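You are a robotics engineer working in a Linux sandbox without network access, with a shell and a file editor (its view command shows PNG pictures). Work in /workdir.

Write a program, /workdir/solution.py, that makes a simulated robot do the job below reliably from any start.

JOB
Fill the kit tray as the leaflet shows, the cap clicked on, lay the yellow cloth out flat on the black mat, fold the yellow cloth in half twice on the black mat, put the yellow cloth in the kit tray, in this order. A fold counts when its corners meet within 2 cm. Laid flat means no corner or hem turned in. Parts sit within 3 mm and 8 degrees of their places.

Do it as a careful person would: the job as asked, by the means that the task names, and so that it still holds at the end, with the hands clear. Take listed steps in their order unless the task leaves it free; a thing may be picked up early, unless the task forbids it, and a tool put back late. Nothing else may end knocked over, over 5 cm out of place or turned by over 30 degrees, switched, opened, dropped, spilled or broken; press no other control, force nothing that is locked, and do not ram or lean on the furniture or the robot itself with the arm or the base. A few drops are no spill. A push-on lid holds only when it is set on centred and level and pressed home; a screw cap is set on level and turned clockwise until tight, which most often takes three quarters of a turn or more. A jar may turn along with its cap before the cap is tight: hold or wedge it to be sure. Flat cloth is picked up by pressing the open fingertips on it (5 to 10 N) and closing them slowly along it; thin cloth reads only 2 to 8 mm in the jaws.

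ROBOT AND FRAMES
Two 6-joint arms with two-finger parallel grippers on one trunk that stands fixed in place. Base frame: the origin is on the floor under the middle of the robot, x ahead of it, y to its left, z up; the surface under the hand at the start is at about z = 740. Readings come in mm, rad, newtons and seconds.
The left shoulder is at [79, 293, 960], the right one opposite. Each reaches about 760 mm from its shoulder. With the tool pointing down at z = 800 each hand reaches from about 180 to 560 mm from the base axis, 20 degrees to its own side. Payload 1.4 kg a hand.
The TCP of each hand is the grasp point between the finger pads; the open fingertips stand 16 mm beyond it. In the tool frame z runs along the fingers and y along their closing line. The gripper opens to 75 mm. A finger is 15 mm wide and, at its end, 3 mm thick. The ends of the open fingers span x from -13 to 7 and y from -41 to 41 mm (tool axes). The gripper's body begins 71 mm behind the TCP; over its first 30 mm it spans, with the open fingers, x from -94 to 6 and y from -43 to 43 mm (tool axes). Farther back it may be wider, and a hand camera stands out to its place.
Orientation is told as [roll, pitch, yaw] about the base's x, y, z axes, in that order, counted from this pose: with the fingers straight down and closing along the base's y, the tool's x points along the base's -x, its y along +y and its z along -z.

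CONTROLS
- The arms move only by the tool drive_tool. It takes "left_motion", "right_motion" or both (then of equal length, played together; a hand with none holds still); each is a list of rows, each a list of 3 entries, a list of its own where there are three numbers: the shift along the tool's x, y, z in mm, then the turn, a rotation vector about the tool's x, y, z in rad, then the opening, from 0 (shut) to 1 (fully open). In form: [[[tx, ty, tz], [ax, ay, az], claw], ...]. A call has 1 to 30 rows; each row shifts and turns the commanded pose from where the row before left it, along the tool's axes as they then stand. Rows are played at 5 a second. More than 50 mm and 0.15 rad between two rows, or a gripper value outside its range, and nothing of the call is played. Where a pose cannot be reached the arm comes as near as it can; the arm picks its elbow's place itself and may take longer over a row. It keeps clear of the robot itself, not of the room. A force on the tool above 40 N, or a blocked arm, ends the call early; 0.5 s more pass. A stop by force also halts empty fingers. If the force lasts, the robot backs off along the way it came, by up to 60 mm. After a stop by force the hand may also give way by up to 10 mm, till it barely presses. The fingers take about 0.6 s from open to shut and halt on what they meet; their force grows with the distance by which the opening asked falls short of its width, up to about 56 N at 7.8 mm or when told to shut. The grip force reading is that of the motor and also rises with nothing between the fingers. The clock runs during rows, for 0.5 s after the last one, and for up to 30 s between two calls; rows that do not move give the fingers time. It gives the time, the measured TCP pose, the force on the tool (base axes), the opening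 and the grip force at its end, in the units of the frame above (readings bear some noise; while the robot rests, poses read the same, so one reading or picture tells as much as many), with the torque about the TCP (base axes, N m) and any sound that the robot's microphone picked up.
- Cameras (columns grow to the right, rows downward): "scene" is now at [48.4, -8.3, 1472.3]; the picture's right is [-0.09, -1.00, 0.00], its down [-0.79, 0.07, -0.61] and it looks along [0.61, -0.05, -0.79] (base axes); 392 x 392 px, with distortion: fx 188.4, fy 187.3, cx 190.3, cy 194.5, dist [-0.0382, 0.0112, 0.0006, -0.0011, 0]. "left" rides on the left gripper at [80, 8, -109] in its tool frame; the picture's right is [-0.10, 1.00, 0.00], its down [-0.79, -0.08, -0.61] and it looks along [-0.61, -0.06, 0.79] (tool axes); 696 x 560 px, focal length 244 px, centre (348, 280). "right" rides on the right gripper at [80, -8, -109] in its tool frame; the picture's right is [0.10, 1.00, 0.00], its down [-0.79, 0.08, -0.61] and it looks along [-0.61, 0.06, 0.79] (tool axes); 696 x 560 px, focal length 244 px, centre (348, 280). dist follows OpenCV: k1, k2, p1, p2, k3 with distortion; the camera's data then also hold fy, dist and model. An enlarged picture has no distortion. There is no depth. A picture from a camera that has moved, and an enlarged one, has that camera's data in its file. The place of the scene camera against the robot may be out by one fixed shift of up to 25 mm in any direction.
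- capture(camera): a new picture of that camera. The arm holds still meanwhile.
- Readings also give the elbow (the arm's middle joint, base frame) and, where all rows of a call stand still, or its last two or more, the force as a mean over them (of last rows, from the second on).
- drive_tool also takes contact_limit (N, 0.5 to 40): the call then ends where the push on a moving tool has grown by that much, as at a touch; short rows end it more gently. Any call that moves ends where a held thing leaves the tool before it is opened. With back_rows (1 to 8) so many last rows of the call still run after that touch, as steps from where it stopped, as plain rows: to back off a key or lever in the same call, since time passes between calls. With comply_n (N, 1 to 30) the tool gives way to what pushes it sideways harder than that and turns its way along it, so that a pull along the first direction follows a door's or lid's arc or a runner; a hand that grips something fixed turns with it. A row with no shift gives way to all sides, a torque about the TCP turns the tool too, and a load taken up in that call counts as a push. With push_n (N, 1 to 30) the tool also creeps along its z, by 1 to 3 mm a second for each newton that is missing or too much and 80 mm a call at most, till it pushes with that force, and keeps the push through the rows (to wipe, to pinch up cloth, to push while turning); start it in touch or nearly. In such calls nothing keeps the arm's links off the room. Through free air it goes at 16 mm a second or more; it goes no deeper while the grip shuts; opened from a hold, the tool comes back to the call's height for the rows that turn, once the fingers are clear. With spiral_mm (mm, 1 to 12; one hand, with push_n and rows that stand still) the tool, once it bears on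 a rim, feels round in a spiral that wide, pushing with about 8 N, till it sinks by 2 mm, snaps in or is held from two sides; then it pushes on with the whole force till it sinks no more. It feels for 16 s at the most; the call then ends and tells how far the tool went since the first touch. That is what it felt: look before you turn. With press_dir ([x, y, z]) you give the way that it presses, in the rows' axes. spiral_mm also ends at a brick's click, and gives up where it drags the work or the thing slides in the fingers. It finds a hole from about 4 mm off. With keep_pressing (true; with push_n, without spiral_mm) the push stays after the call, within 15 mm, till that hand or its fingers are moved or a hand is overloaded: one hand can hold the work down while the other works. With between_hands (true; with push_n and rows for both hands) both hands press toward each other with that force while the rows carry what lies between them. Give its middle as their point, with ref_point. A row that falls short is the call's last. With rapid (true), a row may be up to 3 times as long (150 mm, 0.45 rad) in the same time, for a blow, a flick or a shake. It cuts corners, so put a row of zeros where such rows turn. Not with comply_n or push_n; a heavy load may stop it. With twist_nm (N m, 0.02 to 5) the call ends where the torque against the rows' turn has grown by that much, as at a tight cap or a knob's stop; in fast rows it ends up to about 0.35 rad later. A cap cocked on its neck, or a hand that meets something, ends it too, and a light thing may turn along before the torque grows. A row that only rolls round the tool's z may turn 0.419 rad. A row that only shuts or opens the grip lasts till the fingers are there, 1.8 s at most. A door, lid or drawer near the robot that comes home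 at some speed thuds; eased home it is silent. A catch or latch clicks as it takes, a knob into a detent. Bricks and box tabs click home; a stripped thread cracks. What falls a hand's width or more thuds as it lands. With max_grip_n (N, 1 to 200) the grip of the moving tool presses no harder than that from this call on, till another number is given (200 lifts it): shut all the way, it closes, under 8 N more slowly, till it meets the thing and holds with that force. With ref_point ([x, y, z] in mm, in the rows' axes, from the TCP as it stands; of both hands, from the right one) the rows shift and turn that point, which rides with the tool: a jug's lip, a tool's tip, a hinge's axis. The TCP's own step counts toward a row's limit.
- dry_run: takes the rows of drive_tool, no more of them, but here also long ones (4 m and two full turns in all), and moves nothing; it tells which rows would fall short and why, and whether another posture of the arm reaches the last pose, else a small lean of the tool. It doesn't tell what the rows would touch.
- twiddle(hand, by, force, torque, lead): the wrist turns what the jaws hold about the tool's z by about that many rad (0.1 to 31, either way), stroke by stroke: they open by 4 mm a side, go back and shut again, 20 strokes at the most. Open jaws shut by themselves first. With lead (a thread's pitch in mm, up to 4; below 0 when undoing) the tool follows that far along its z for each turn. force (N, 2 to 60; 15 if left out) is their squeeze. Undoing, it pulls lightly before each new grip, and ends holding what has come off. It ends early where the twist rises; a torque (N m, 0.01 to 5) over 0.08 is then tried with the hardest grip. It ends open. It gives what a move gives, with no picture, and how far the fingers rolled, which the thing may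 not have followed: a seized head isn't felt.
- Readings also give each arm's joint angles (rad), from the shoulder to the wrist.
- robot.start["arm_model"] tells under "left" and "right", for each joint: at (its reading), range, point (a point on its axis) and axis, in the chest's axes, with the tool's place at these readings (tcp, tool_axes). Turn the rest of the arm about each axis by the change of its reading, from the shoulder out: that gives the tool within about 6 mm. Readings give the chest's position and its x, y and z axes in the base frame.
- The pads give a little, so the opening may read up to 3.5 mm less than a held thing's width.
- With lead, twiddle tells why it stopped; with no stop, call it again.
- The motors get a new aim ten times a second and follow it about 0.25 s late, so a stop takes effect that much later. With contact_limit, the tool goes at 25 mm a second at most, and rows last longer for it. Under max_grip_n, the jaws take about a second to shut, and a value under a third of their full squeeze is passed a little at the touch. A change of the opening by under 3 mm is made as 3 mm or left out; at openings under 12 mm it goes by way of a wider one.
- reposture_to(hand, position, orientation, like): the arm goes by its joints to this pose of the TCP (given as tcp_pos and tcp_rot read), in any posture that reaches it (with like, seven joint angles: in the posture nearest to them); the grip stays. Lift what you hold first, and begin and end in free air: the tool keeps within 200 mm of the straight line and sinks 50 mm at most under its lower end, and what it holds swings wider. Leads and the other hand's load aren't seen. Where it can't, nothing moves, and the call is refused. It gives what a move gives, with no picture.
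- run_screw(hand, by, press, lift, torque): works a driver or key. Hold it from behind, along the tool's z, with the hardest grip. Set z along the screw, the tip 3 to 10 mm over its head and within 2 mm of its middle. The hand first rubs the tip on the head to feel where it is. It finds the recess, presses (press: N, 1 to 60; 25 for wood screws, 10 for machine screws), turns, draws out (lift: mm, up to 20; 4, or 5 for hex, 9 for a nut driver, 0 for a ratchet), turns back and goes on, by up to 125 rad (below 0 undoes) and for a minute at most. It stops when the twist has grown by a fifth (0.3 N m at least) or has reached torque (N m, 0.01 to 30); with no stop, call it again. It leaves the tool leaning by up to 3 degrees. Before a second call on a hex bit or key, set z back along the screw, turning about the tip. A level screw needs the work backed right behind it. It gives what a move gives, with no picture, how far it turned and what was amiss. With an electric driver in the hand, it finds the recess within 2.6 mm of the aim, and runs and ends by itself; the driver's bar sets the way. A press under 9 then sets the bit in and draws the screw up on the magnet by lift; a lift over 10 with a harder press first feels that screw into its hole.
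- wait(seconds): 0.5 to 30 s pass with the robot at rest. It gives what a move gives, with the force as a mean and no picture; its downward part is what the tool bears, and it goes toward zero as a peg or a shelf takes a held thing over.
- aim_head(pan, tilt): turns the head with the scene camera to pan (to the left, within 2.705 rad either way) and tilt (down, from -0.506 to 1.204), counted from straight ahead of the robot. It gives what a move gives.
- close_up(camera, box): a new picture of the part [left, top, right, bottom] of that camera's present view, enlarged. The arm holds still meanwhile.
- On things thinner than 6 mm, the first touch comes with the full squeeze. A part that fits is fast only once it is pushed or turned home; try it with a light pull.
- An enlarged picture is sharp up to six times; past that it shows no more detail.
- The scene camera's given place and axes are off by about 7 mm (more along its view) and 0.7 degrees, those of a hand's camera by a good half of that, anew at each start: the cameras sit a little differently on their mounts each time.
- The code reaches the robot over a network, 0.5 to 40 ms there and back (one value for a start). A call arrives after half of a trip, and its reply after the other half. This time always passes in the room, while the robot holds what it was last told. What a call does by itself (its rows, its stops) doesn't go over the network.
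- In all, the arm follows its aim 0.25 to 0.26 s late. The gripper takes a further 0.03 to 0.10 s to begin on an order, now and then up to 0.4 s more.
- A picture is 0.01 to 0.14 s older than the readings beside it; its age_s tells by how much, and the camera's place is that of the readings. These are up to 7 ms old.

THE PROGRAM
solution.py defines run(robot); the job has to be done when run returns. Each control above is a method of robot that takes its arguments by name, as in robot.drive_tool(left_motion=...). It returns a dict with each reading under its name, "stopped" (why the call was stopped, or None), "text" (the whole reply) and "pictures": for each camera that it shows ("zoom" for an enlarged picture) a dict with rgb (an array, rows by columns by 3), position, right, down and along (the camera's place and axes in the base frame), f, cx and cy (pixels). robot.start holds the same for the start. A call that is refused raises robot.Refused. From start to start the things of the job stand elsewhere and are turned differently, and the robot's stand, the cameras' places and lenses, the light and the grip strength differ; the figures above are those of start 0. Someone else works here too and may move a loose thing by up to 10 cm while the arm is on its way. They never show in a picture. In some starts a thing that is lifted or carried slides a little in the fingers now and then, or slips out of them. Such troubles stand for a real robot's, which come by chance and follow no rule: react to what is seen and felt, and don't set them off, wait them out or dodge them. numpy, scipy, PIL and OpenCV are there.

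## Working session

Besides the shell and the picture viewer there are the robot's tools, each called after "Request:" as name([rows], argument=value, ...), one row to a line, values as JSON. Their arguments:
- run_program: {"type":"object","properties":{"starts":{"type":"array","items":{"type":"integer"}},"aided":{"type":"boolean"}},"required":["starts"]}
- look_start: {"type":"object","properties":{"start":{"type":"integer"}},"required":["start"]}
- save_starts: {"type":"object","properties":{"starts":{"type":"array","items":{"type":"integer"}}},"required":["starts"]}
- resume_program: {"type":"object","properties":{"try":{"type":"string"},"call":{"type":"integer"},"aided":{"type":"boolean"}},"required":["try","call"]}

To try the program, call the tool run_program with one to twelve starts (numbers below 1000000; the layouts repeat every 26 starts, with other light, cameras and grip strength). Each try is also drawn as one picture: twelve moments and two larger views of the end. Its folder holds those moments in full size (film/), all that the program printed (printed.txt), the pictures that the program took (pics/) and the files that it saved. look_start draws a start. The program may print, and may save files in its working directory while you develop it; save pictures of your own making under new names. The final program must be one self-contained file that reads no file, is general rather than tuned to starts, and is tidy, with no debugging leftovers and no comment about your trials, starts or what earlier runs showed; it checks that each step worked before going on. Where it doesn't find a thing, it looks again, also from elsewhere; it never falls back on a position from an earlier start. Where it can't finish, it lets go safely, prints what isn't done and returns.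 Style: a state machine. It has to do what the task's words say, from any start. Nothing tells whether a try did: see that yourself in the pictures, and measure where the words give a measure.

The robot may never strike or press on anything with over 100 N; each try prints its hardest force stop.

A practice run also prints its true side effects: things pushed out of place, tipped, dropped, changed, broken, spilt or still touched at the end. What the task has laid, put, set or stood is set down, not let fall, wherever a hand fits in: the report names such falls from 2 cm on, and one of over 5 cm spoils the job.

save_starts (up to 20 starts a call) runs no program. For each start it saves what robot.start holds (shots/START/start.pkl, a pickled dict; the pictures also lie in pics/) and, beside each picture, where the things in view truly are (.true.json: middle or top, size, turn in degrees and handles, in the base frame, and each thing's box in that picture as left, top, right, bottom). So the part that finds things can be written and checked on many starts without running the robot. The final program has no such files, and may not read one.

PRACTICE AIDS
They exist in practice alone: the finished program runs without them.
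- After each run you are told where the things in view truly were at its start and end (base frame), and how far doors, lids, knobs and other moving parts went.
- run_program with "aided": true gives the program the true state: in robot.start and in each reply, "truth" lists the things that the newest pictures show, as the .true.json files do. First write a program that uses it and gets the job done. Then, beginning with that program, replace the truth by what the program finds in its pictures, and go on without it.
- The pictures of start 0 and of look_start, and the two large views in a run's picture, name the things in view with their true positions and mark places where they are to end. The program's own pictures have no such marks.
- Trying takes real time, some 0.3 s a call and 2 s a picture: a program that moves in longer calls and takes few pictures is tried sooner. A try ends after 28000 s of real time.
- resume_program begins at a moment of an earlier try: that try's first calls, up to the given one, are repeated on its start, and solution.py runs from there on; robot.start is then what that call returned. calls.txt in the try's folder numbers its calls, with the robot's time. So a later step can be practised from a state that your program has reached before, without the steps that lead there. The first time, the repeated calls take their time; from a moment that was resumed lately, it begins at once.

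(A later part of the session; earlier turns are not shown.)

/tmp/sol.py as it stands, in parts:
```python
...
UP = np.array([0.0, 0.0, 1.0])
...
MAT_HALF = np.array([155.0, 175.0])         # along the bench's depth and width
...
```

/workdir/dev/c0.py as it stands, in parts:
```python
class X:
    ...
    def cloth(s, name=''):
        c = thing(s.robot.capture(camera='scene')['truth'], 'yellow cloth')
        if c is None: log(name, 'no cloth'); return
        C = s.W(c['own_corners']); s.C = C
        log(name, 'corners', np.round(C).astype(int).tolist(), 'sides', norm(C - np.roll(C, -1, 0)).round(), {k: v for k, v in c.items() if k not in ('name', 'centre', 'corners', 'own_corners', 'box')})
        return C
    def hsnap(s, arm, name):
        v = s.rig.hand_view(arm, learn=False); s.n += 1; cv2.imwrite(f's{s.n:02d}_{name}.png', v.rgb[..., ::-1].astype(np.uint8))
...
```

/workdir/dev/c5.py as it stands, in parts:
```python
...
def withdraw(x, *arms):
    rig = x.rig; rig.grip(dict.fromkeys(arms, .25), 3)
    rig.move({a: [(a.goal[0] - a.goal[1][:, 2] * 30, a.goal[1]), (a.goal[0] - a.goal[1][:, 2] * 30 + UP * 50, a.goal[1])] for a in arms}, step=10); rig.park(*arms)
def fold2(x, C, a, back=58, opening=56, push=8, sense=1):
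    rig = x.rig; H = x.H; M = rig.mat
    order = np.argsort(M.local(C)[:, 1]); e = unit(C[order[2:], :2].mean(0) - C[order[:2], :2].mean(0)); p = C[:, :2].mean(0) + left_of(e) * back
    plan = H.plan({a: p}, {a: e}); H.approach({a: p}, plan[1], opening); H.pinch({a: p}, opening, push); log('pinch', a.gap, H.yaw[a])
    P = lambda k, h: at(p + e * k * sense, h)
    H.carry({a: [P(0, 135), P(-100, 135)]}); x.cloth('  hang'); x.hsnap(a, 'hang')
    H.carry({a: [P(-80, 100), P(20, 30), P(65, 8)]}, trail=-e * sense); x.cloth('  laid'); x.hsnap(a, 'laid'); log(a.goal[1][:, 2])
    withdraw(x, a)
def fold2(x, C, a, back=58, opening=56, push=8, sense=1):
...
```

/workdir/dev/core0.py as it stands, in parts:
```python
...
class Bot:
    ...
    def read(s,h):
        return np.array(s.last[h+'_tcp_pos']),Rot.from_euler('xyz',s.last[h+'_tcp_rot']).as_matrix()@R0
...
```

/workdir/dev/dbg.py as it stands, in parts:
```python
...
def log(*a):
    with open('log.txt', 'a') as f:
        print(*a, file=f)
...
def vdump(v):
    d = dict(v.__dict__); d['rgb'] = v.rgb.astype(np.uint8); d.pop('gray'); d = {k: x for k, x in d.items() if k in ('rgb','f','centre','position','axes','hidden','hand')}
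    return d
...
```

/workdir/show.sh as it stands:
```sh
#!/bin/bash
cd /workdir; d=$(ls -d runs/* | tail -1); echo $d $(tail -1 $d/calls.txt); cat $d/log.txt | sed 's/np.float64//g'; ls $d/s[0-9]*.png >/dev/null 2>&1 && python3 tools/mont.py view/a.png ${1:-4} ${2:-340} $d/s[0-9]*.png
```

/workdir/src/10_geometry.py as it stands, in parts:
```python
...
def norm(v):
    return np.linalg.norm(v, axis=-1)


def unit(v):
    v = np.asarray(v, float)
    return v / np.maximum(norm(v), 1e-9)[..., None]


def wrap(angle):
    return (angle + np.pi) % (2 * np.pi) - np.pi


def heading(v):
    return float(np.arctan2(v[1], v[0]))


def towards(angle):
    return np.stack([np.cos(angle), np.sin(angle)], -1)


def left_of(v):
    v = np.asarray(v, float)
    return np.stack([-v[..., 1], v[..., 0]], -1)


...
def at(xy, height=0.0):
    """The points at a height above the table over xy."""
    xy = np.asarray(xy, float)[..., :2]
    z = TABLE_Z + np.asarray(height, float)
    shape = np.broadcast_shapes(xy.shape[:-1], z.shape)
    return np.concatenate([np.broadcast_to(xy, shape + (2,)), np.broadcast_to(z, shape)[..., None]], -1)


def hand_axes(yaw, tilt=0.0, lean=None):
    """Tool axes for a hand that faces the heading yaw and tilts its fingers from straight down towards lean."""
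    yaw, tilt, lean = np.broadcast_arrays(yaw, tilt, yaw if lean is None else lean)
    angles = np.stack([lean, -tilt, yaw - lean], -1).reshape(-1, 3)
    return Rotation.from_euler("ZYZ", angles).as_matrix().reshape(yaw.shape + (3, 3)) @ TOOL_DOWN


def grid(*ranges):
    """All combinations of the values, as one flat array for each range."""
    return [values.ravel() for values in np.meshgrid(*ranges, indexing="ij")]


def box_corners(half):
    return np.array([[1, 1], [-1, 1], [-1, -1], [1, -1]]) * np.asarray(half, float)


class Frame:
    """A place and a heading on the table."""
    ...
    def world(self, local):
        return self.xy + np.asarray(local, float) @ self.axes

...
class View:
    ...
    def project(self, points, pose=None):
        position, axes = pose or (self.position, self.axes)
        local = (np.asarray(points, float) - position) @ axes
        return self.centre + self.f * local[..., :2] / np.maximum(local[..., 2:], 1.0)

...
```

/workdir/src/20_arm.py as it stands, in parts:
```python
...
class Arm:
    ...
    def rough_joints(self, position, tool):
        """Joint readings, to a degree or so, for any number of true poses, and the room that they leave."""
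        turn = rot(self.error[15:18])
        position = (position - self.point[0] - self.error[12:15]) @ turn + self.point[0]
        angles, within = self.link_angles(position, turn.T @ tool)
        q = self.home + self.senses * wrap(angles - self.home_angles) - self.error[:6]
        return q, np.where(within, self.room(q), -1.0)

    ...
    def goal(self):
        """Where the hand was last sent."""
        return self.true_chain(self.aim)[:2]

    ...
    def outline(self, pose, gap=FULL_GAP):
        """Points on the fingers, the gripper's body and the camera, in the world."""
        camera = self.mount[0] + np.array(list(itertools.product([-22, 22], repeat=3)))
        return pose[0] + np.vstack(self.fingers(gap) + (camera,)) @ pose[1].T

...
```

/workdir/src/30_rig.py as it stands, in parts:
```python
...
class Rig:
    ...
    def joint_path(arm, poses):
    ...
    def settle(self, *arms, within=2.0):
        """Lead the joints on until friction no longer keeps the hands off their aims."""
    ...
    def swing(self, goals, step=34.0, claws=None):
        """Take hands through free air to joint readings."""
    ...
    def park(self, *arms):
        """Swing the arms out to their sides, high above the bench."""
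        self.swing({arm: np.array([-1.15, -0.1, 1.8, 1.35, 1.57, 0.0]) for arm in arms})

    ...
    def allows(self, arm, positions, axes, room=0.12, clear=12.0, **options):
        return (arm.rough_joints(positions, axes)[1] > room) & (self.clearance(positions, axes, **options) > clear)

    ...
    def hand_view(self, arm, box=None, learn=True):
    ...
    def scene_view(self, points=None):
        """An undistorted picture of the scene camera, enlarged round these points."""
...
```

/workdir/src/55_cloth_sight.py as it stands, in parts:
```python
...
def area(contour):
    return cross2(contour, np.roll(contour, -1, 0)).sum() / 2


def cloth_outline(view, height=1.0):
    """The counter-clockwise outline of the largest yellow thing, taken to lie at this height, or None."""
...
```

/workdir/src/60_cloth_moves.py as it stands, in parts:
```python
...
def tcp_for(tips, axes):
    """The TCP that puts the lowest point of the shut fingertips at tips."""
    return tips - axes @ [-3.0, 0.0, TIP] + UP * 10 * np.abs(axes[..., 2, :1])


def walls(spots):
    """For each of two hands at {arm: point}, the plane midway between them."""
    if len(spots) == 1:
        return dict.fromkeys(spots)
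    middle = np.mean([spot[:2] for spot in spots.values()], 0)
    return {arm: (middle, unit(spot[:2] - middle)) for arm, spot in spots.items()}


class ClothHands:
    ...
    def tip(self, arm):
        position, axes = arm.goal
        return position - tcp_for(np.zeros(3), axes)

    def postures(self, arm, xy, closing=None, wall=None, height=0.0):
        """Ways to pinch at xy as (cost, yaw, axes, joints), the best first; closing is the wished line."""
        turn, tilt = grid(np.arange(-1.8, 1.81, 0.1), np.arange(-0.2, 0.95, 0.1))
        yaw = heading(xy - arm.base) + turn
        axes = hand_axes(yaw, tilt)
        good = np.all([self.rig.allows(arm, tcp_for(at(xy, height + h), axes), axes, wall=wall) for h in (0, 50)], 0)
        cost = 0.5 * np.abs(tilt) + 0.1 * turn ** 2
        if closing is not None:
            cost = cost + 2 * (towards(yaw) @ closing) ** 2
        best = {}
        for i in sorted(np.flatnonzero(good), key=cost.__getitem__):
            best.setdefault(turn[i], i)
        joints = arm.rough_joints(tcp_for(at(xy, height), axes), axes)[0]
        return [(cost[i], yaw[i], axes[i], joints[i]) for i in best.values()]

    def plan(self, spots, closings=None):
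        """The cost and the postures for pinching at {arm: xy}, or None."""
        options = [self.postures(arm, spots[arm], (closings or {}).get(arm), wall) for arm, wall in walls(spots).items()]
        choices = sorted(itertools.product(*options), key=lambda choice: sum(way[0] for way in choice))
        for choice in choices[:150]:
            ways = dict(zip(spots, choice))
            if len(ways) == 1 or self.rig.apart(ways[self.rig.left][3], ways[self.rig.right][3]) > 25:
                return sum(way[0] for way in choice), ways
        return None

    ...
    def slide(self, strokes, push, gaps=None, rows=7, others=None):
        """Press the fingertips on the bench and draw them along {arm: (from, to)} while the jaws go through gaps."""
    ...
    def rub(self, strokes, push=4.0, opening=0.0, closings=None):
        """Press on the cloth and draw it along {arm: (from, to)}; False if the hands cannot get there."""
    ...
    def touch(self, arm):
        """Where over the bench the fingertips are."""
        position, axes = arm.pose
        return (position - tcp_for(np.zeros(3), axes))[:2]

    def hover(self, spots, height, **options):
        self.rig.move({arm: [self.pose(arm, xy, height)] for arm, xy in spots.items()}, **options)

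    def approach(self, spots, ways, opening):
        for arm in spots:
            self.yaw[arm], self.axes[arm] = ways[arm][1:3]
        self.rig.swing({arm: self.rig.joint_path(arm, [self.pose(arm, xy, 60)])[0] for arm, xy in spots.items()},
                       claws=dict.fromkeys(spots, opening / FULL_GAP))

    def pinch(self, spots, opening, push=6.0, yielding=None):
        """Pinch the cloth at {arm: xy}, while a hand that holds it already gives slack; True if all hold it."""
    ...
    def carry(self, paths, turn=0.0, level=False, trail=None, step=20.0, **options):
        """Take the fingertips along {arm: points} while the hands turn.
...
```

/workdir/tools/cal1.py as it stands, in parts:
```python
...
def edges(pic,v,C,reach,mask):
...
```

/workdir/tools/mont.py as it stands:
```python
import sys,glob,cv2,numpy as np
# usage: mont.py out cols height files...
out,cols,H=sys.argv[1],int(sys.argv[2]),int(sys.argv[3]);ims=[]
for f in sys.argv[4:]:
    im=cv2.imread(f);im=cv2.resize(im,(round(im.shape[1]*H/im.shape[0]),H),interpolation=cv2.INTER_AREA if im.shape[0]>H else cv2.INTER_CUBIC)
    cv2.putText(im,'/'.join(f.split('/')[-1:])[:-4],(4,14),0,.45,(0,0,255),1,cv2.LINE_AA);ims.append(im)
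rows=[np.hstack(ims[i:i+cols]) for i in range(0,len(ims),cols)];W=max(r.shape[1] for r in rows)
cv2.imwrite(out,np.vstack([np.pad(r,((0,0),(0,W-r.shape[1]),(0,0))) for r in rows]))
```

View /workdir/view/a.png

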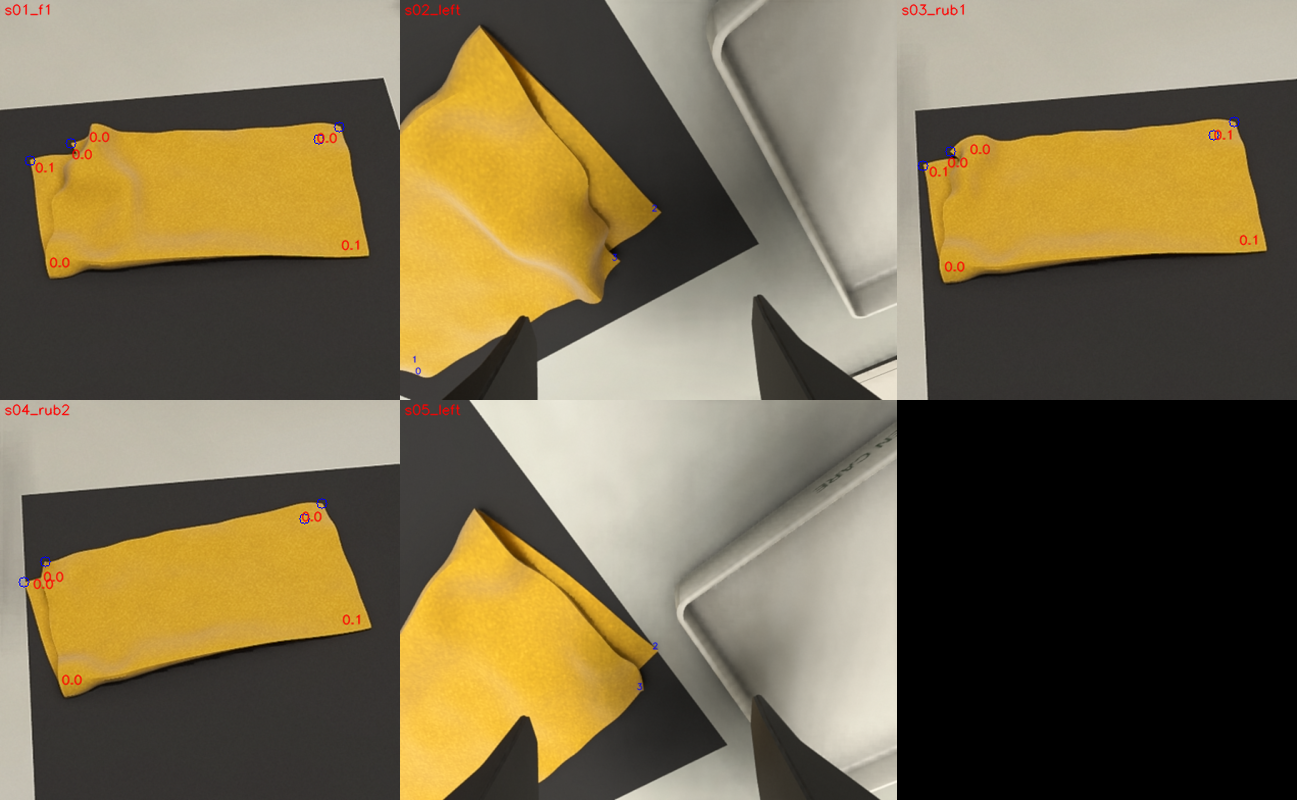

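```bash
cd /workdir; sed -n 288,298p runs/042_start14/calls.txt; cat >> src/55_cloth_sight.py <<'P'


class Sheet:
    """The outline of the cloth as it lies, with the four points that jut out most."""

    def __init__(self, outline):
        self.outline, self.area = outline, area(outline)
        centre, _, angle = cv2.minAreaRect(outline.astype(np.float32))
        local = Frame(centre, np.radians(angle)).local(outline)
        self.corners = outline[(local @ box_corners([1, 1]).T).argmax(0)]
        self.centre = self.corners.mean(0)
        self.edges = np.roll(self.corners, -1, 0) - self.corners
        self.sides = norm(self.edges)
        self.diagonals = norm(self.corners[:2] - self.corners[2:])
P
cat > dev/c6.py <<'P'
def hlook(x, a, xy, name, h=110, box=None):
    rig = x.rig; H = x.H
    plan = H.plan({a: xy}); R = plan[1][a][2]
    rig.swing({a: rig.joint_path(a, [(tcp_for(at(xy - towards(plan[1][a][1]) * 30, h), R), R)])[0]}, claws={a: 1})
    v = rig.hand_view(a, box or [198, 60, 498, 300], learn=False); x.n += 1
    C = x.C; im = v.rgb[..., ::-1].astype(np.uint8).copy()
    for i, c in enumerate(C): cv2.putText(im, str(i), tuple(int(k) for k in v.project(c)), 0, .4, (255, 0, 0), 1, cv2.LINE_AA)
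    cv2.imwrite(f's{x.n:02d}_{name}.png', im)
def look(x, name, pts=None):
    rig = x.rig; M = rig.mat
    v = rig.scene_view(at(M.world(box_corners(MAT_HALF + 10))) if pts is None else pts); o = cloth_outline(v)
    C = x.cloth(name); S = Sheet(o)
    x.n += 1; pickle.dump(dict(view=vdump(v), C=C, mat=(M.xy, M.yaw)), open(f'd{x.n:02d}.pkl', 'wb'))
    im = v.rgb[..., ::-1].astype(np.uint8).copy()
    for i, c in enumerate(C): cv2.circle(im, tuple(int(k) for k in v.project(c)), 4, (255, 0, 0), 1)
    cv2.imwrite(f's{x.n:02d}_{name}.png', im); log('  area', round(S.area), 'sides', S.sides.round(), 'diag', S.diagonals.round(), 'true diag', norm(C[:2] - C[2:]).round(), 'call', x.robot.n); return S, C
def square(x, S, gain=1.0):
    rig = x.rig; l, r = rig.arms; H = x.H; M = rig.mat
    i = S.diagonals.argmin(); ends = sorted(S.corners[[i, i + 2]], key=lambda p: -p[1]); d = unit(ends[0] - ends[1]); pull = np.ptp(S.diagonals) / 4 * gain
    ok = H.rub({a: (p - d * a.side * 28, p - d * a.side * (28 - pull)) for a, p in zip((l, r), ends)}, 5); log('pull', pull, ok); rig.park(l, r)
P
cat > bd.sh <<'P'
#!/bin/bash
cd /workdir; ./b.sh dev/dbg.py dev/c0.py dev/c3.py dev/c4.py dev/c5.py dev/c6.py dev/c2.py
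P
cat > dev/c2.py <<'P'
@guard
def run(robot):
    x = X(robot, '/workdir/runs/009_start14/state.pkl'); rig = x.rig; l, r = rig.arms; H = x.H; M = rig.mat
    S, C = look(x, 'flat')
    for k in range(3):
        square(x, S); S, C = look(x, 'sq')
        if np.ptp(S.diagonals) < 4: break
P
./bd.sh
```

```text
288 499.2 s drive_tool
289 500.0 s drive_tool
290 501.1 s drive_tool
291 507.1 s drive_tool
292 507.1 s close_up
293 507.2 s close_up
294 507.2 s capture
295 514.3 s drive_tool
296 515.5 s drive_tool
297 516.2 s drive_tool
298 517.0 s drive_tool
```

Request:
resume_program(try="runs/042_start14", call=294, aided=true)

```text
start 14: the program ran to its end; ended at 585 s after 51 calls; force stops 0; side effects: none; picture: runs/047_start14/film.png
truly, at the start (base frame, mm): screen spray middle [640.0, -219.0, 784.0], turned -47.0 degrees; dust brush middle [585.0, -173.0, 776.0], turned 101.0 degrees; swab tube middle [591.0, -88.0, 773.0], turned 122.0 degrees; spray cap middle [489.0, -113.0, 753.0], turned 57.0 degrees; yellow cloth middle [362.0, 198.0, 759.0], its own corners [[320.0, 298.0, 741.0], [368.0, 220.0, 741.0], [449.0, 172.0, 757.0], [278.0, 156.0, 741.0]], 30% lying open; black mat top [422.0, -135.0, 740.0], turned -90.0 degrees; kit tray top [545.0, 154.0, 744.0], turned -90.0 degrees; kit tray middle [545.0, 185.0, 755.0], turned -90.0 degrees; thumb nut middle [555.0, -355.0, 745.0], turned -90.0 degrees; thumb nut middle [607.0, -355.0, 745.0], turned -90.0 degrees; face plate middle [635.0, -470.0, 755.0], turned -90.0 degrees; panel rest middle [635.0, -470.0, 746.0], turned -90.0 degrees
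truly, at the end (base frame, mm): screen spray middle [370.0, -478.0, 784.0], turned -85.0 degrees; dust brush middle [298.0, -479.0, 776.0], turned 49.0 degrees; swab tube middle [359.0, -549.0, 773.0], turned 61.0 degrees; spray cap middle [300.0, -551.0, 753.0], turned -3.0 degrees; yellow cloth middle [419.0, -144.0, 742.0], its own corners [[536.0, -280.0, 741.0], [293.0, -259.0, 741.0], [300.0, -9.0, 741.0], [545.0, -34.0, 752.0]], 99% lying open; black mat top [422.0, -135.0, 740.0], turned -90.0 degrees; kit tray top [553.0, 162.0, 744.0], turned -89.0 degrees
```

```bash
cd /workdir; ./show.sh 4 330
```

```text
runs/047_start14 345 584.6 s capture
flat corners [[534, -257, 741], [295, -233, 741], [298, 15, 741], [540, -10, 752]] sides [240. 248. 244. 247.] {'top_z': 752.0, 'lies_open': 0.99}
  area 65390 sides [245. 247. 247. 249.] diag [359. 339.] true diag [360. 331.] call 3
pull 5.1429290954119296 True
sq corners [[534, -257, 741], [291, -236, 741], [298, 14, 741], [543, -11, 752]] sides [244. 250. 247. 246.] {'top_z': 752.0, 'lies_open': 1.0}
  area 66120 sides [246. 250. 252. 247.] diag [359. 345.] true diag [359. 338.] call 23
pull 3.484197154231026 True
sq corners [[534, -257, 741], [291, -236, 741], [298, 14, 741], [542, -11, 752]] sides [244. 250. 246. 246.] {'top_z': 752.0, 'lies_open': 0.99}
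  area 66062 sides [247. 249. 252. 247.] diag [359. 345.] true diag [359. 337.] call 37
pull 3.6349341314475794 True
sq corners [[534, -257, 741], [291, -236, 741], [298, 14, 741], [543, -11, 752]] sides [244. 250. 247. 246.] {'top_z': 752.0, 'lies_open': 0.99}
  area 66101 sides [245. 250. 250. 249.] diag [359. 345.] true diag [359. 338.] call 51
```

View /workdir/view/a.png

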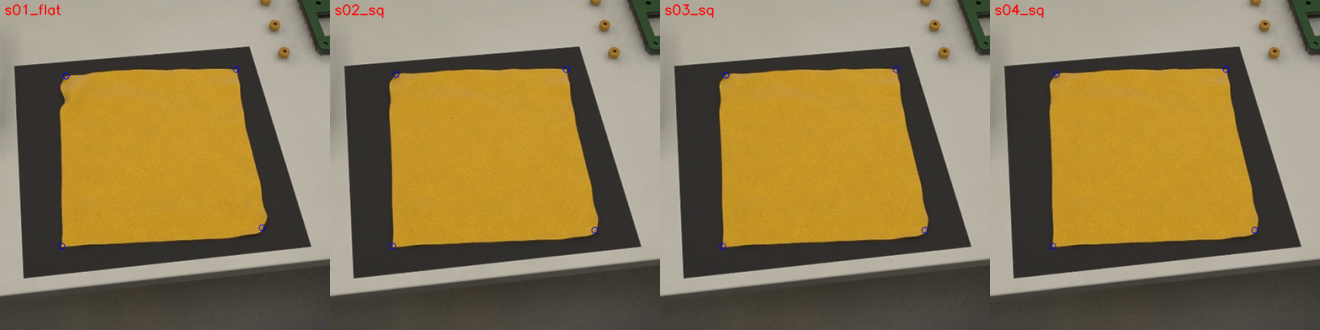

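```bash
cd /workdir; cat > dev/c2.py <<'P'
@guard
def run(robot):
    x = X(robot, '/workdir/runs/009_start14/state.pkl'); rig = x.rig; l, r = rig.arms; H = x.H; M = rig.mat
    S, C = look(x, 'flat')
    hlook(x, l, C[3, :2], 'c3', 70, [273, 120, 423, 240]); rig.park(l); hlook(x, r, C[1, :2], 'c1', 70, [273, 120, 423, 240]); rig.park(r)
    for g in (3, 6):
        square(x, S, g); S, C = look(x, 'sq')
P
./bd.sh
```

```text
(no output)
```

Request:
resume_program(try="runs/047_start14", call=317, aided=true)

```text
start 14: the program ran to its end; ended at 611 s after 44 calls; force stops 0; side effects: none; picture: runs/048_start14/film.png
truly, at the start (base frame, mm): screen spray middle [640.0, -219.0, 784.0], turned -47.0 degrees; dust brush middle [585.0, -173.0, 776.0], turned 101.0 degrees; swab tube middle [591.0, -88.0, 773.0], turned 122.0 degrees; spray cap middle [489.0, -113.0, 753.0], turned 57.0 degrees; yellow cloth middle [362.0, 198.0, 759.0], its own corners [[320.0, 298.0, 741.0], [368.0, 220.0, 741.0], [449.0, 172.0, 757.0], [278.0, 156.0, 741.0]], 30% lying open; black mat top [422.0, -135.0, 740.0], turned -90.0 degrees; kit tray top [545.0, 154.0, 744.0], turned -90.0 degrees; kit tray middle [545.0, 185.0, 755.0], turned -90.0 degrees; thumb nut middle [555.0, -355.0, 745.0], turned -90.0 degrees; thumb nut middle [607.0, -355.0, 745.0], turned -90.0 degrees; face plate middle [635.0, -470.0, 755.0], turned -90.0 degrees; panel rest middle [635.0, -470.0, 746.0], turned -90.0 degrees
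truly, at the end (base frame, mm): screen spray middle [370.0, -478.0, 784.0], turned -85.0 degrees; dust brush middle [298.0, -479.0, 776.0], turned 49.0 degrees; swab tube middle [359.0, -549.0, 773.0], turned 61.0 degrees; spray cap middle [300.0, -551.0, 753.0], turned -3.0 degrees; yellow cloth middle [421.0, -143.0, 742.0], its own corners [[537.0, -277.0, 741.0], [291.0, -260.0, 741.0], [304.0, -12.0, 741.0], [549.0, -31.0, 752.0]], 98% lying open; black mat top [422.0, -135.0, 740.0], turned -90.0 degrees; kit tray top [553.0, 162.0, 744.0], turned -89.0 degrees
```

```bash
cd /workdir; ./show.sh 3 330; tail -22 runs/048*/spy.txt | cut -c1-220
```

```text
runs/048_start14 361 610.5 s capture
flat corners [[534, -257, 741], [291, -236, 741], [298, 14, 741], [543, -11, 752]] sides [244. 250. 247. 246.] {'top_z': 752.0, 'lies_open': 1.0}
  area 66125 sides [246. 250. 253. 247.] diag [359. 345.] true diag [359. 338.] call 3
pull 10.55180061513795 True
sq corners [[535, -254, 741], [290, -237, 741], [302, 11, 741], [545, -8, 752]] sides [246. 248. 244. 246.] {'top_z': 752.0, 'lies_open': 0.98}
  area 65138 sides [247. 250. 252. 245.] diag [353. 350.] true diag [353. 343.] call 30
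pull 3.840360385829854 True
sq corners [[535, -254, 741], [289, -237, 741], [302, 11, 741], [547, -8, 752]] sides [247. 248. 246. 247.] {'top_z': 752.0, 'lies_open': 0.98}
  area 65216 sides [244. 251. 249. 251.] diag [353. 351.] true diag [353. 345.] call 44
23 576.0 drive_tool {'left_motion': 3, 'right_motion': 3}  left joints allow a turn about the tool's z of: [2.094, -1.92] | right joints allow a turn about the tool's z of: [2.443, -1.92] [[518.9, -40.7, 759.1], 0.0, [-9
24 576.9 drive_tool {'left_motion': 2, 'right_motion': 2}  left joints allow a turn about the tool's z of: [2.094, -1.92] | right joints allow a turn about the tool's z of: [2.443, -1.92] [[521.1, -38.5, 759.2], 0.0, [-9
25 577.7 drive_tool {'left_motion': 1, 'right_motion': 1}  left joints allow a turn about the tool's z of: [2.094, -1.92] | right joints allow a turn about the tool's z of: [2.269, -1.92] [[521.0, -41.7, 761.6], 0.0, [7.
26 578.8 drive_tool {'left_motion': 3, 'right_motion': 3}  left joints allow a turn about the tool's z of: [2.094, -1.92] | right joints allow a turn about the tool's z of: [2.269, -1.92] [[518.5, -38.4, 802.7], 0.0, [-5
27 585.5 drive_tool {'left_motion': 30, 'right_motion': 30}  left joints allow a turn about the tool's z of: [2.094, -2.094] | right joints allow a turn about the tool's z of: [2.094, -2.094] [[184.9, 513.9, 1006.7], 0.0
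28 586.4 drive_tool {'left_motion': 2, 'right_motion': 2}  left joints allow a turn about the tool's z of: [2.094, -2.094] | right joints allow a turn about the tool's z of: [2.094, -2.094] [[149.6, 503.1, 1008.2], 0.0, 
29 None close_up {'camera': 'scene', 'box': [155, 162, 266, 273]}   []
30 None capture {'camera': 'scene'}   []
31 593.1 drive_tool {'left_motion': 30, 'right_motion': 30}  left joints allow a turn about the tool's z of: [2.094, -1.92] | right joints allow a turn about the tool's z of: [2.269, -1.92] [[549.6, 43.3, 849.4], 0.0, [4
32 594.3 drive_tool {'left_motion': 3, 'right_motion': 3}  left joints allow a turn about the tool's z of: [2.094, -1.92] | right joints allow a turn about the tool's z of: [2.269, -1.92] [[516.7, -44.0, 818.6], 0.0, [-1
33 595.4 drive_tool {'left_motion': 3, 'right_motion': 3}  left joints allow a turn about the tool's z of: [2.094, -1.92] | right joints allow a turn about the tool's z of: [2.269, -1.92] [[515.9, -44.8, 773.0], 0.0, [-9
34 596.6 drive_tool {'left_motion': 3, 'right_motion': 3}  left joints allow a turn about the tool's z of: [2.094, -1.92] | right joints allow a turn about the tool's z of: [2.269, -1.92] [[516.6, -45.1, 761.3], 0.0, [-2
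35 597.7 drive_tool {'left_motion': 3, 'right_motion': 3}  left joints allow a turn about the tool's z of: [2.094, -1.92] | right joints allow a turn about the tool's z of: [2.269, -1.92] [[516.0, -45.2, 759.4], 0.0, [5.
36 598.7 drive_tool {'left_motion': 2, 'right_motion': 2}  left joints allow a turn about the tool's z of: [2.094, -1.92] | right joints allow a turn about the tool's z of: [2.269, -1.92] [[517.9, -43.8, 759.7], 0.0, [6.
37 599.6 drive_tool {'left_motion': 2, 'right_motion': 2}  left joints allow a turn about the tool's z of: [2.094, -1.92] | right joints allow a turn about the tool's z of: [2.269, -1.92] [[518.1, -43.4, 759.6], 0.0, [3.
38 600.6 drive_tool {'left_motion': 2, 'right_motion': 2}  left joints allow a turn about the tool's z of: [2.094, -1.92] | right joints allow a turn about the tool's z of: [2.269, -1.92] [[517.9, -43.2, 759.3], 0.0, [-0
39 601.3 drive_tool {'left_motion': 1, 'right_motion': 1}  left joints allow a turn about the tool's z of: [2.094, -1.92] | right joints allow a turn about the tool's z of: [2.269, -1.92] [[518.3, -45.2, 761.5], 0.0, [-4
40 602.5 drive_tool {'left_motion': 3, 'right_motion': 3}  left joints allow a turn about the tool's z of: [2.094, -1.92] | right joints allow a turn about the tool's z of: [2.269, -1.92] [[516.4, -43.8, 804.1], 0.0, [-0
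41 609.1 drive_tool {'left_motion': 30, 'right_motion': 30}  left joints allow a turn about the tool's z of: [2.094, -2.094] | right joints allow a turn about the tool's z of: [2.094, -2.094] [[203.2, 518.1, 1005.3], 0.0
42 610.4 drive_tool {'left_motion': 3, 'right_motion': 3}  left joints allow a turn about the tool's z of: [2.094, -2.094] | right joints allow a turn about the tool's z of: [2.094, -2.094] [[149.9, 502.4, 1007.3], 0.0, 
43 None close_up {'camera': 'scene', 'box': [155, 162, 266, 273]}   []
44 None capture {'camera': 'scene'}   []
```

View /workdir/view/a.png

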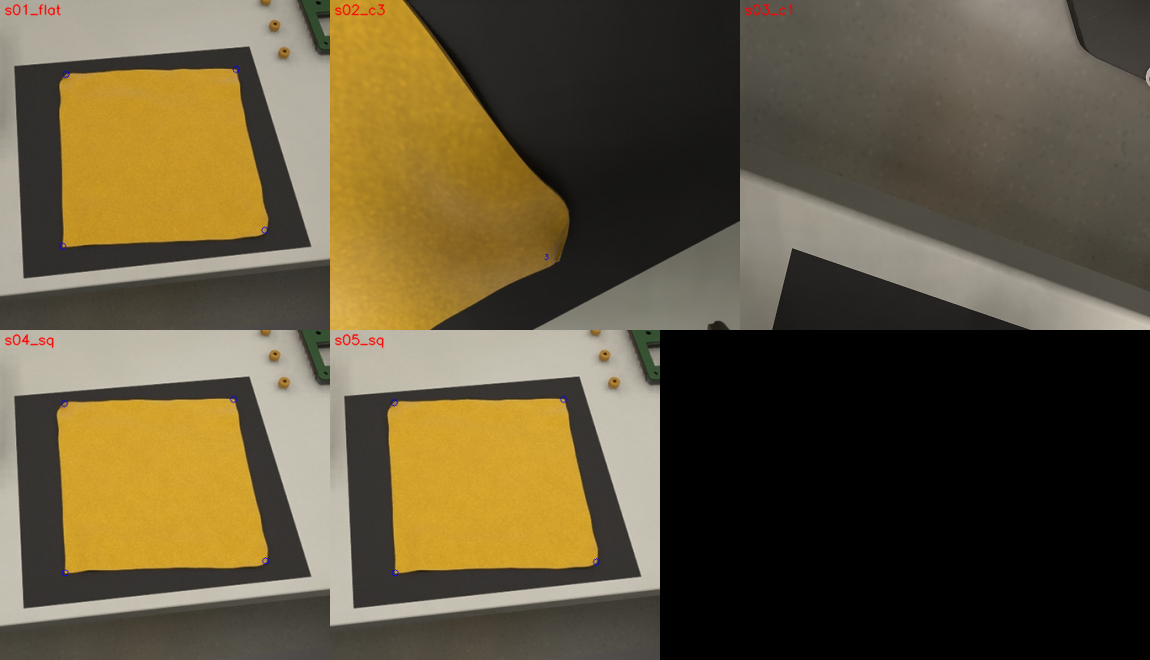

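```bash
cd /workdir; cat >> dev/c6.py <<'P'
def mism(x, C, u):
    v = left_of(u); D = norm(C[:, None] - C[None]); 
    log('   rel', [(round(float((c[:2] - C[:, :2].mean(0)) @ u)), round(float((c[:2] - C[:, :2].mean(0)) @ v)), round(float(c[2] - 740))) for c in C], 'near', np.sort(D + np.eye(4) * 999, 1)[:, 0].round(), 'max', D.max().round())
def foldA(x, S, u, end, opening=44, inset=12, trail=True):
    """u: wished laying direction; end: where the fold edge's middle ends"""
    rig = x.rig; l, r = rig.arms; H = x.H; M = rig.mat
    mids = S.corners + S.edges / 2; i = np.abs(unit(S.edges[:2]) @ u).argmax(); ml, mr = sorted(mids[[i, i + 2]], key=lambda p: -p[1]); e = unit(ml - mr); n = -left_of(e)
    spots = {l: ml - e * inset, r: mr + e * inset}
    plan = H.plan(spots, {l: n, r: n}); log('plan', plan and (round(plan[0], 2), np.array([w[1] for w in plan[1].values()]), heading(n)))
    H.approach(spots, plan[1], opening); ok = H.pinch(spots, opening); log('pinch', ok, l.gap, r.gap, [(H.touch(a) - spots[a]).round(1) for a in spots])
    if not ok: return
    width = norm(spots[l] - spots[r]) - 2; v = left_of(u) * np.sign(left_of(u) @ e); turn = wrap(heading(v) - heading(e))
    P = lambda f, h: {a: at(end - u * f + v * a.side * width / 2, h) for a in (l, r)}
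    path = lambda *ps: {a: [p[a] for p in ps] for a in (l, r)}
    H.carry({a: [H.tip(a) + UP * 130, P(165, 140)[a]] for a in (l, r)}, turn); mism(x, x.cloth('  hang'), u)
    H.carry(path(P(150, 105), P(50, 30), P(0, 6)), trail=-u if trail else u * 0); mism(x, x.cloth('  laid'), u); log([a.goal[1][:, 2].round(2) for a in (l, r)])
    withdraw(x, l, r)
P
cat > dev/c2.py <<'P'
@guard
def run(robot):
    x = X(robot, '/workdir/runs/009_start14/state.pkl'); rig = x.rig; l, r = rig.arms; H = x.H; M = rig.mat
    S, C = look(x, 'flat'); u = -M.axes[0]
    foldA(x, S, u, M.world([-60, 0])); S, C = look(x, 'f1'); mism(x, C, u)
    fold2(x, C, r, sense=-1); S, C = look(x, 'f2'); mism(x, C, u)
P
./bd.sh
```

```text
(no output)
```

Request:
resume_program(try="runs/048_start14", call=361, aided=true)

```text
start 14: the program ran to its end; ended at 684 s after 44 calls; force stops 0; side effects: none; picture: runs/049_start14/film.png
truly, at the start (base frame, mm): screen spray middle [640.0, -219.0, 784.0], turned -47.0 degrees; dust brush middle [585.0, -173.0, 776.0], turned 101.0 degrees; swab tube middle [591.0, -88.0, 773.0], turned 122.0 degrees; spray cap middle [489.0, -113.0, 753.0], turned 57.0 degrees; yellow cloth middle [362.0, 198.0, 759.0], its own corners [[320.0, 298.0, 741.0], [368.0, 220.0, 741.0], [449.0, 172.0, 757.0], [278.0, 156.0, 741.0]], 30% lying open; black mat top [422.0, -135.0, 740.0], turned -90.0 degrees; kit tray top [545.0, 154.0, 744.0], turned -90.0 degrees; kit tray middle [545.0, 185.0, 755.0], turned -90.0 degrees; thumb nut middle [555.0, -355.0, 745.0], turned -90.0 degrees; thumb nut middle [607.0, -355.0, 745.0], turned -90.0 degrees; face plate middle [635.0, -470.0, 755.0], turned -90.0 degrees; panel rest middle [635.0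, -470.0, 746.0], turned -90.0 degrees
truly, at the end (base frame, mm): screen spray middle [370.0, -478.0, 784.0], turned -85.0 degrees; dust brush middle [298.0, -479.0, 776.0], turned 49.0 degrees; swab tube middle [359.0, -549.0, 773.0], turned 61.0 degrees; spray cap middle [300.0, -551.0, 753.0], turned -3.0 degrees; yellow cloth middle [393.0, -130.0, 753.0], its own corners [[467.0, -103.0, 741.0], [391.0, -152.0, 741.0], [338.0, -43.0, 741.0], [469.0, -88.0, 763.0]], 32% lying open; black mat top [422.0, -135.0, 740.0], turned -90.0 degrees; kit tray top [553.0, 162.0, 744.0], turned -89.0 degrees
```

```bash
cd /workdir; ./show.sh 3 330
```

```text
runs/049_start14 405 684.1 s capture
flat corners [[535, -254, 741], [289, -237, 741], [302, 11, 741], [547, -8, 752]] sides [247. 248. 246. 247.] {'top_z': 752.0, 'lies_open': 0.98}
  area 65233 sides [247. 251. 249. 249.] diag [353. 351.] true diag [353. 345.] call 3
plan ((0.38), array([-1.4 ,  1.39]), -0.06365905164774882)
pinch True 2.4 2.2 [array([ 0.9, -0.7]), array([ 0.3, -0.7])]
  hang corners [[526, -236, 767], [524, -226, 773], [534, 19, 777], [542, 0, 780]] sides [ 12. 245.  21. 237.] {'top_z': 893.0, 'lies_open': 0.11}
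   rel [(6, 125, 27), (8, 115, 33), (-2, -130, 37), (-10, -111, 40)] near [12. 12. 21. 21.] max 255.0
  laid corners [[470, -241, 749], [466, -228, 747], [448, 25, 741], [466, 8, 752]] sides [ 14. 254.  27. 249.] {'top_z': 765.0, 'lies_open': 0.51}
   rel [(-8, 132, 9), (-4, 119, 7), (14, -134, 1), (-4, -117, 12)] near [14. 14. 27. 27.] max 267.0
[array([ 0.67, -0.04, -0.74]), array([ 0.66,  0.02, -0.75])]
f1 corners [[470, -235, 749], [466, -222, 747], [438, 31, 742], [459, 13, 752]] sides [ 14. 255.  29. 248.] {'top_z': 770.0, 'lies_open': 0.5}
  area 32588 sides [116. 256. 129. 252.] diag [278. 285.] true diag [268. 235.] call 22
   rel [(-12, 132, 9), (-8, 119, 7), (20, -134, 2), (-1, -116, 12)] near [14. 14. 29. 29.] max 268.0
pinch 2.0 0.11395715584651311 [-0. -0. -1.]
  hang corners [[456, -12, 755], [386, -106, 746], [362, -13, 741], [448, 8, 764]] sides [118.  96.  91.  23.] {'top_z': 888.0, 'lies_open': 0.18}
[-0. -0. -1.]
  laid corners [[465, -80, 741], [389, -129, 741], [336, -20, 741], [466, -67, 765]] sides [ 90. 121. 140.  27.] {'top_z': 788.0, 'lies_open': 0.31}
[-0.07  0.66 -0.75]
f2 corners [[465, -80, 741], [389, -129, 741], [336, -20, 741], [467, -65, 763]] sides [ 90. 121. 140.  27.] {'top_z': 786.0, 'lies_open': 0.32}
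  area 19808 sides [146. 168. 108. 113.] diag [157. 214.] true diag [142. 103.] call 44
   rel [(-51, 6, 1), (25, 56, 1), (78, -54, 1), (-53, -8, 23)] near [ 27.  90. 121.  27.] max 142.0
```

View /workdir/view/a.png

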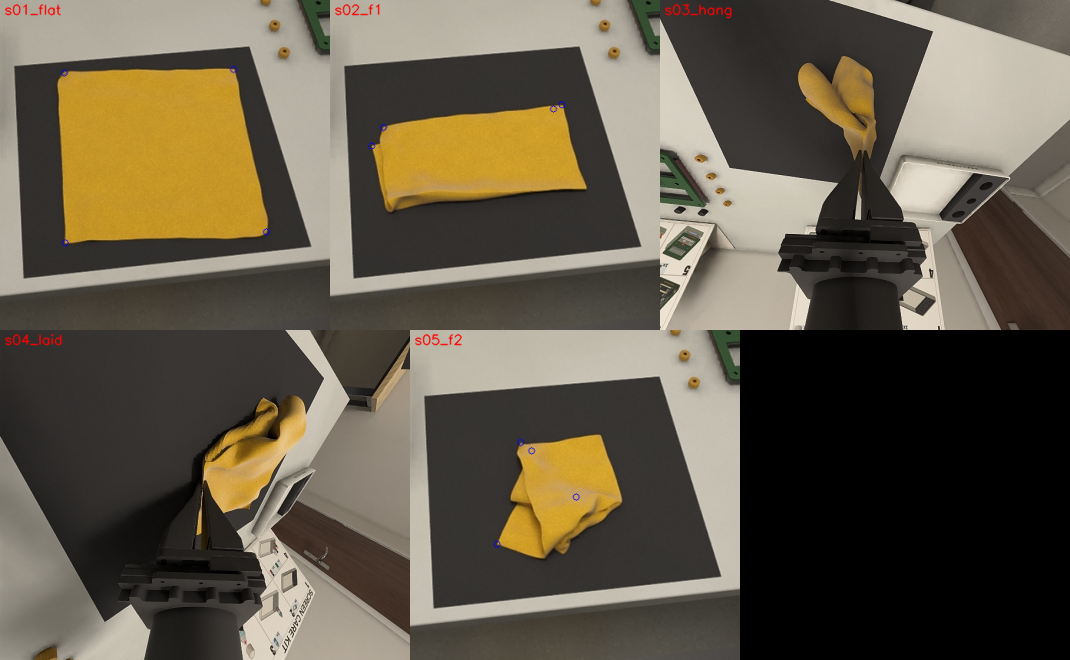

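```bash
cd /workdir; python3 - <<'P'
s=open('src/60_cloth_moves.py').read()
old=s[s.index("    def postures(self"):s.index("    def plan(self")]
new='''    def postures(self, arm, xy, closing=None, wall=None, leeway=0.0):
        """Ways to pinch at xy as (cost, yaw, axes, joints); closing is the line on which the jaws are to shut."""
        out = heading(xy - arm.base)
        yaws = out + np.arange(-18, 19) * 0.1
        if closing is not None:
            offs = np.arange(-int(leeway / 0.1), int(leeway / 0.1) + 1) * 0.1
            yaws = heading(closing) + np.r_[offs + np.pi / 2, offs - np.pi / 2]
        yaw, tilt = grid(out + wrap(yaws - out), np.arange(-0.5, 0.96, 0.05))
        axes = hand_axes(yaw, tilt)
        good = np.all([self.rig.allows(arm, tcp_for(at(xy, h), axes), axes, wall=wall) for h in (0, 50)], 0)
        cost = 0.5 * np.abs(tilt) + 0.1 * (yaw - out) ** 2
        if closing is not None:
            cost = cost + 4 * (towards(yaw) @ closing) ** 2
        joints = arm.rough_joints(tcp_for(at(xy), axes), axes)[0]
        best = {}
        for i in sorted(np.flatnonzero(good), key=cost.__getitem__):
            best.setdefault((yaw[i], tilt[i] // 0.3), i)
        return [(cost[i], yaw[i], axes[i], joints[i]) for i in best.values()]

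'''
s=s.replace(old,new)
s=s.replace("def plan(self, spots, closings=None):","def plan(self, spots, closings=None, leeway=0.0):").replace("(closings or {}).get(arm), wall) for arm, wall in walls(spots).items()]","(closings or {}).get(arm), wall, leeway)\n                   for arm, wall in walls(spots).items()]")
open('src/60_cloth_moves.py','w').write(s)
P
cat >> dev/c6.py <<'P'
def foldB(x, S, a, sense=-1, opening=75, push=8, back=0):
    rig = x.rig; H = x.H; M = rig.mat
    i = S.sides[:2].argmax(); e = unit(S.edges[i] - S.edges[i + 2]); e = e * np.sign(e[1]); p = S.centre + left_of(e) * back
    plan = H.plan({a: p}, {a: e}); H.approach({a: p}, plan[1], opening); H.pinch({a: p}, opening, push); log('pinch', a.gap, H.yaw[a], a.goal[1][:, 2])
    P = lambda k, h: at(p + e * k * sense, h); u = e * sense
    H.carry({a: [P(0, 125), P(-90, 125)]}, trail=e * 0); mism(x, x.cloth('  hang'), u); x.hsnap(a, 'hang')
    H.carry({a: [P(-75, 90), P(20, 30), P(65, 8)]}, trail=-u); mism(x, x.cloth('  laid'), u); x.hsnap(a, 'laid')
    withdraw(x, a); return u
P
cat > dev/c2.py <<'P'
@guard
def run(robot):
    x = X(robot, '/workdir/runs/009_start14/state.pkl'); rig = x.rig; l, r = rig.arms; H = x.H; M = rig.mat
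    S, C = look(x, 'flat'); u = -M.axes[0]
    foldA(x, S, u, M.world([-60, 0])); S, C = look(x, 'f1'); mism(x, C, u)
    u = foldB(x, S, r); S, C = look(x, 'f2'); mism(x, C, u)
P
sed -i "s/log(name, 'corners', np.round(C).astype(int).tolist(), 'sides', norm(C - np.roll(C, -1, 0)).round(), {k: v for k, v in c.items() if k not in ('name', 'centre', 'corners', 'own_corners', 'box')})/log(name, np.round(C).astype(int).tolist(), 'top', c['top_z'], 'open', c['lies_open'])/" dev/c0.py; ./bd.sh
```

```text
(no output)
```

Request:
resume_program(try="runs/048_start14", call=361, aided=true)

```text
start 14: the program ran to its end; ended at 677 s after 39 calls; force stops 0; side effects: none; picture: runs/050_start14/film.png
truly, at the start (base frame, mm): screen spray middle [640.0, -219.0, 784.0], turned -47.0 degrees; dust brush middle [585.0, -173.0, 776.0], turned 101.0 degrees; swab tube middle [591.0, -88.0, 773.0], turned 122.0 degrees; spray cap middle [489.0, -113.0, 753.0], turned 57.0 degrees; yellow cloth middle [362.0, 198.0, 759.0], its own corners [[320.0, 298.0, 741.0], [368.0, 220.0, 741.0], [449.0, 172.0, 757.0], [278.0, 156.0, 741.0]], 30% lying open; black mat top [422.0, -135.0, 740.0], turned -90.0 degrees; kit tray top [545.0, 154.0, 744.0], turned -90.0 degrees; kit tray middle [545.0, 185.0, 755.0], turned -90.0 degrees; thumb nut middle [555.0, -355.0, 745.0], turned -90.0 degrees; thumb nut middle [607.0, -355.0, 745.0], turned -90.0 degrees; face plate middle [635.0, -470.0, 755.0], turned -90.0 degrees; panel rest middle [635.0, -470.0, 746.0], turned -90.0 degrees
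truly, at the end (base frame, mm): screen spray middle [370.0, -478.0, 784.0], turned -85.0 degrees; dust brush middle [298.0, -479.0, 776.0], turned 49.0 degrees; swab tube middle [359.0, -549.0, 773.0], turned 61.0 degrees; spray cap middle [300.0, -551.0, 753.0], turned -3.0 degrees; yellow cloth middle [414.0, -157.0, 748.0], its own corners [[480.0, -111.0, 746.0], [460.0, -116.0, 742.0], [475.0, -100.0, 752.0], [470.0, -113.0, 764.0]], 25% lying open; black mat top [422.0, -135.0, 740.0], turned -90.0 degrees; kit tray top [553.0, 162.0, 744.0], turned -89.0 degrees
```

```bash
cd /workdir; ./show.sh 5 260
```

```text
runs/050_start14 400 677.1 s capture
flat [[535, -254, 741], [289, -237, 741], [302, 11, 741], [547, -8, 752]] top 752.0 open 0.98
  area 65227 sides [244. 251. 248. 252.] diag [353. 351.] true diag [353. 345.] call 3
plan ((0.43), array([-1.63,  1.51]), -0.06361059875695364)
pinch True 2.2 2.1 [array([0.8, 3.2]), array([-1.5, -0.4])]
  hang [[531, -235, 766], [524, -228, 775], [524, 12, 771], [547, 2, 784]] top 897.0 open 0.13
   rel [(0, 123, 26), (8, 116, 35), (8, -124, 31), (-16, -114, 44)] near [13. 13. 28. 28.] max 247.0
  laid [[471, -238, 753], [463, -236, 749], [473, 14, 741], [463, 11, 754]] top 757.0 open 0.5
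   rel [(-4, 126, 13), (4, 124, 9), (-6, -126, 1), (4, -123, 14)] near [ 9.  9. 17. 17.] max 252.0
[array([ 0.46,  0.  , -0.89]), array([ 0.43,  0.34, -0.83])]
f1 [[471, -238, 753], [463, -236, 749], [474, 13, 741], [464, 11, 754]] top 754.0 open 0.51
  area 33488 sides [253. 132. 255. 125.] diag [289. 281.] true diag [251. 247.] call 22
   rel [(-3, 126, 13), (5, 124, 9), (-6, -126, 1), (4, -124, 14)] near [ 9.  9. 17. 17.] max 251.0
pinch 3.0 0.015125184548701709 [-0. -0. -1.]
  hang [[477, -37, 773], [449, -48, 748], [473, -22, 767], [467, -7, 777]] top 895.0 open 0.1
   rel [(9, 10, 33), (19, -18, 8), (-6, 7, 27), (-21, 1, 37)] near [17. 39. 17. 19.] max 53.0
  laid [[478, -88, 746], [458, -93, 743], [473, -77, 752], [468, -90, 764]] top 777.0 open 0.23
   rel [(1, 9, 6), (6, -11, 3), (-10, 4, 12), (3, -1, 24)] near [13. 21. 13. 18.] max 24.0
f2 [[478, -88, 746], [458, -93, 742], [473, -77, 752], [468, -90, 764]] top 772.0 open 0.25
  area 16086 sides [124.  99. 133. 126.] diag [164. 177.] true diag [13. 24.] call 39
   rel [(1, 9, 6), (6, -11, 2), (-10, 4, 12), (3, -1, 24)] near [13. 21. 13. 18.] max 24.0
```

View /workdir/view/a.png

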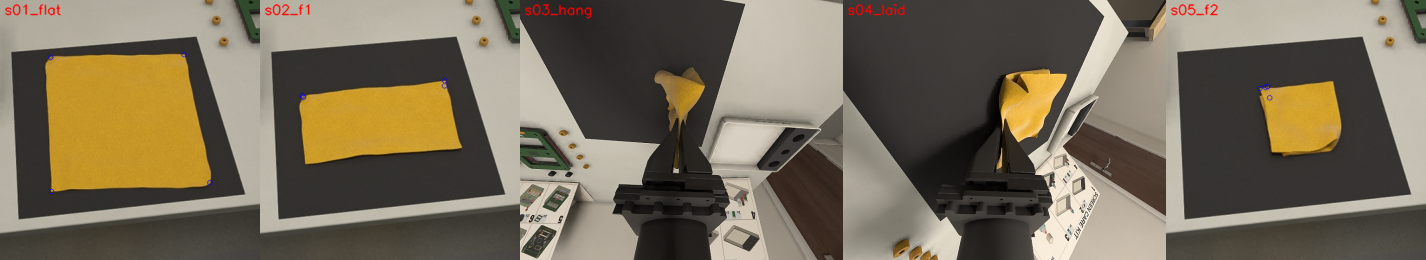

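```bash
cd /workdir; cat >> dev/c6.py <<'P'
def pat(x, a, p, d, slide=0, push=5):
    H = x.H; plan = H.plan({a: p}, {a: left_of(d)}, .5); H.approach({a: p - d * slide}, plan[1], 0)
    H.hover({a: p - d * slide}, 18); x.rig.settle(a, within=2.5); H.hover({a: p}, 2, step=5); H.slide({a: (p, p)}, push, rows=2); H.hover({a: p}, 4); H.hover({a: p}, 50)
P
cat > dev/c2.py <<'P'
@guard
def run(robot):
    x = X(robot, '/workdir/runs/009_start14/state.pkl'); rig = x.rig; l, r = rig.arms; H = x.H; M = rig.mat
    S, C = look(x, 'flat')
    for k in range(2):
        for a, i in ((l, 3), (r, 1)):
            d = unit(C[i, :2] - S.centre); c = S.outline[(S.outline @ d).argmax()]
            pat(x, a, C[i, :2] - d * (6, 12)[k], d, (10 if i == 3 else -10))
        rig.park(l, r); S, C = look(x, 'pat'); 
    for i in (1, 3):
        v = rig.scene_view(at(C[i, :2] + box_corners([25, 25]))); x.n += 1; im = v.rgb[..., ::-1].astype(np.uint8).copy(); cv2.circle(im, tuple(int(k) for k in v.project(C[i])), 4, (255, 0, 0), 1); cv2.imwrite(f's{x.n:02d}_c.png', im)
P
./bd.sh
```

```text
(no output)
```

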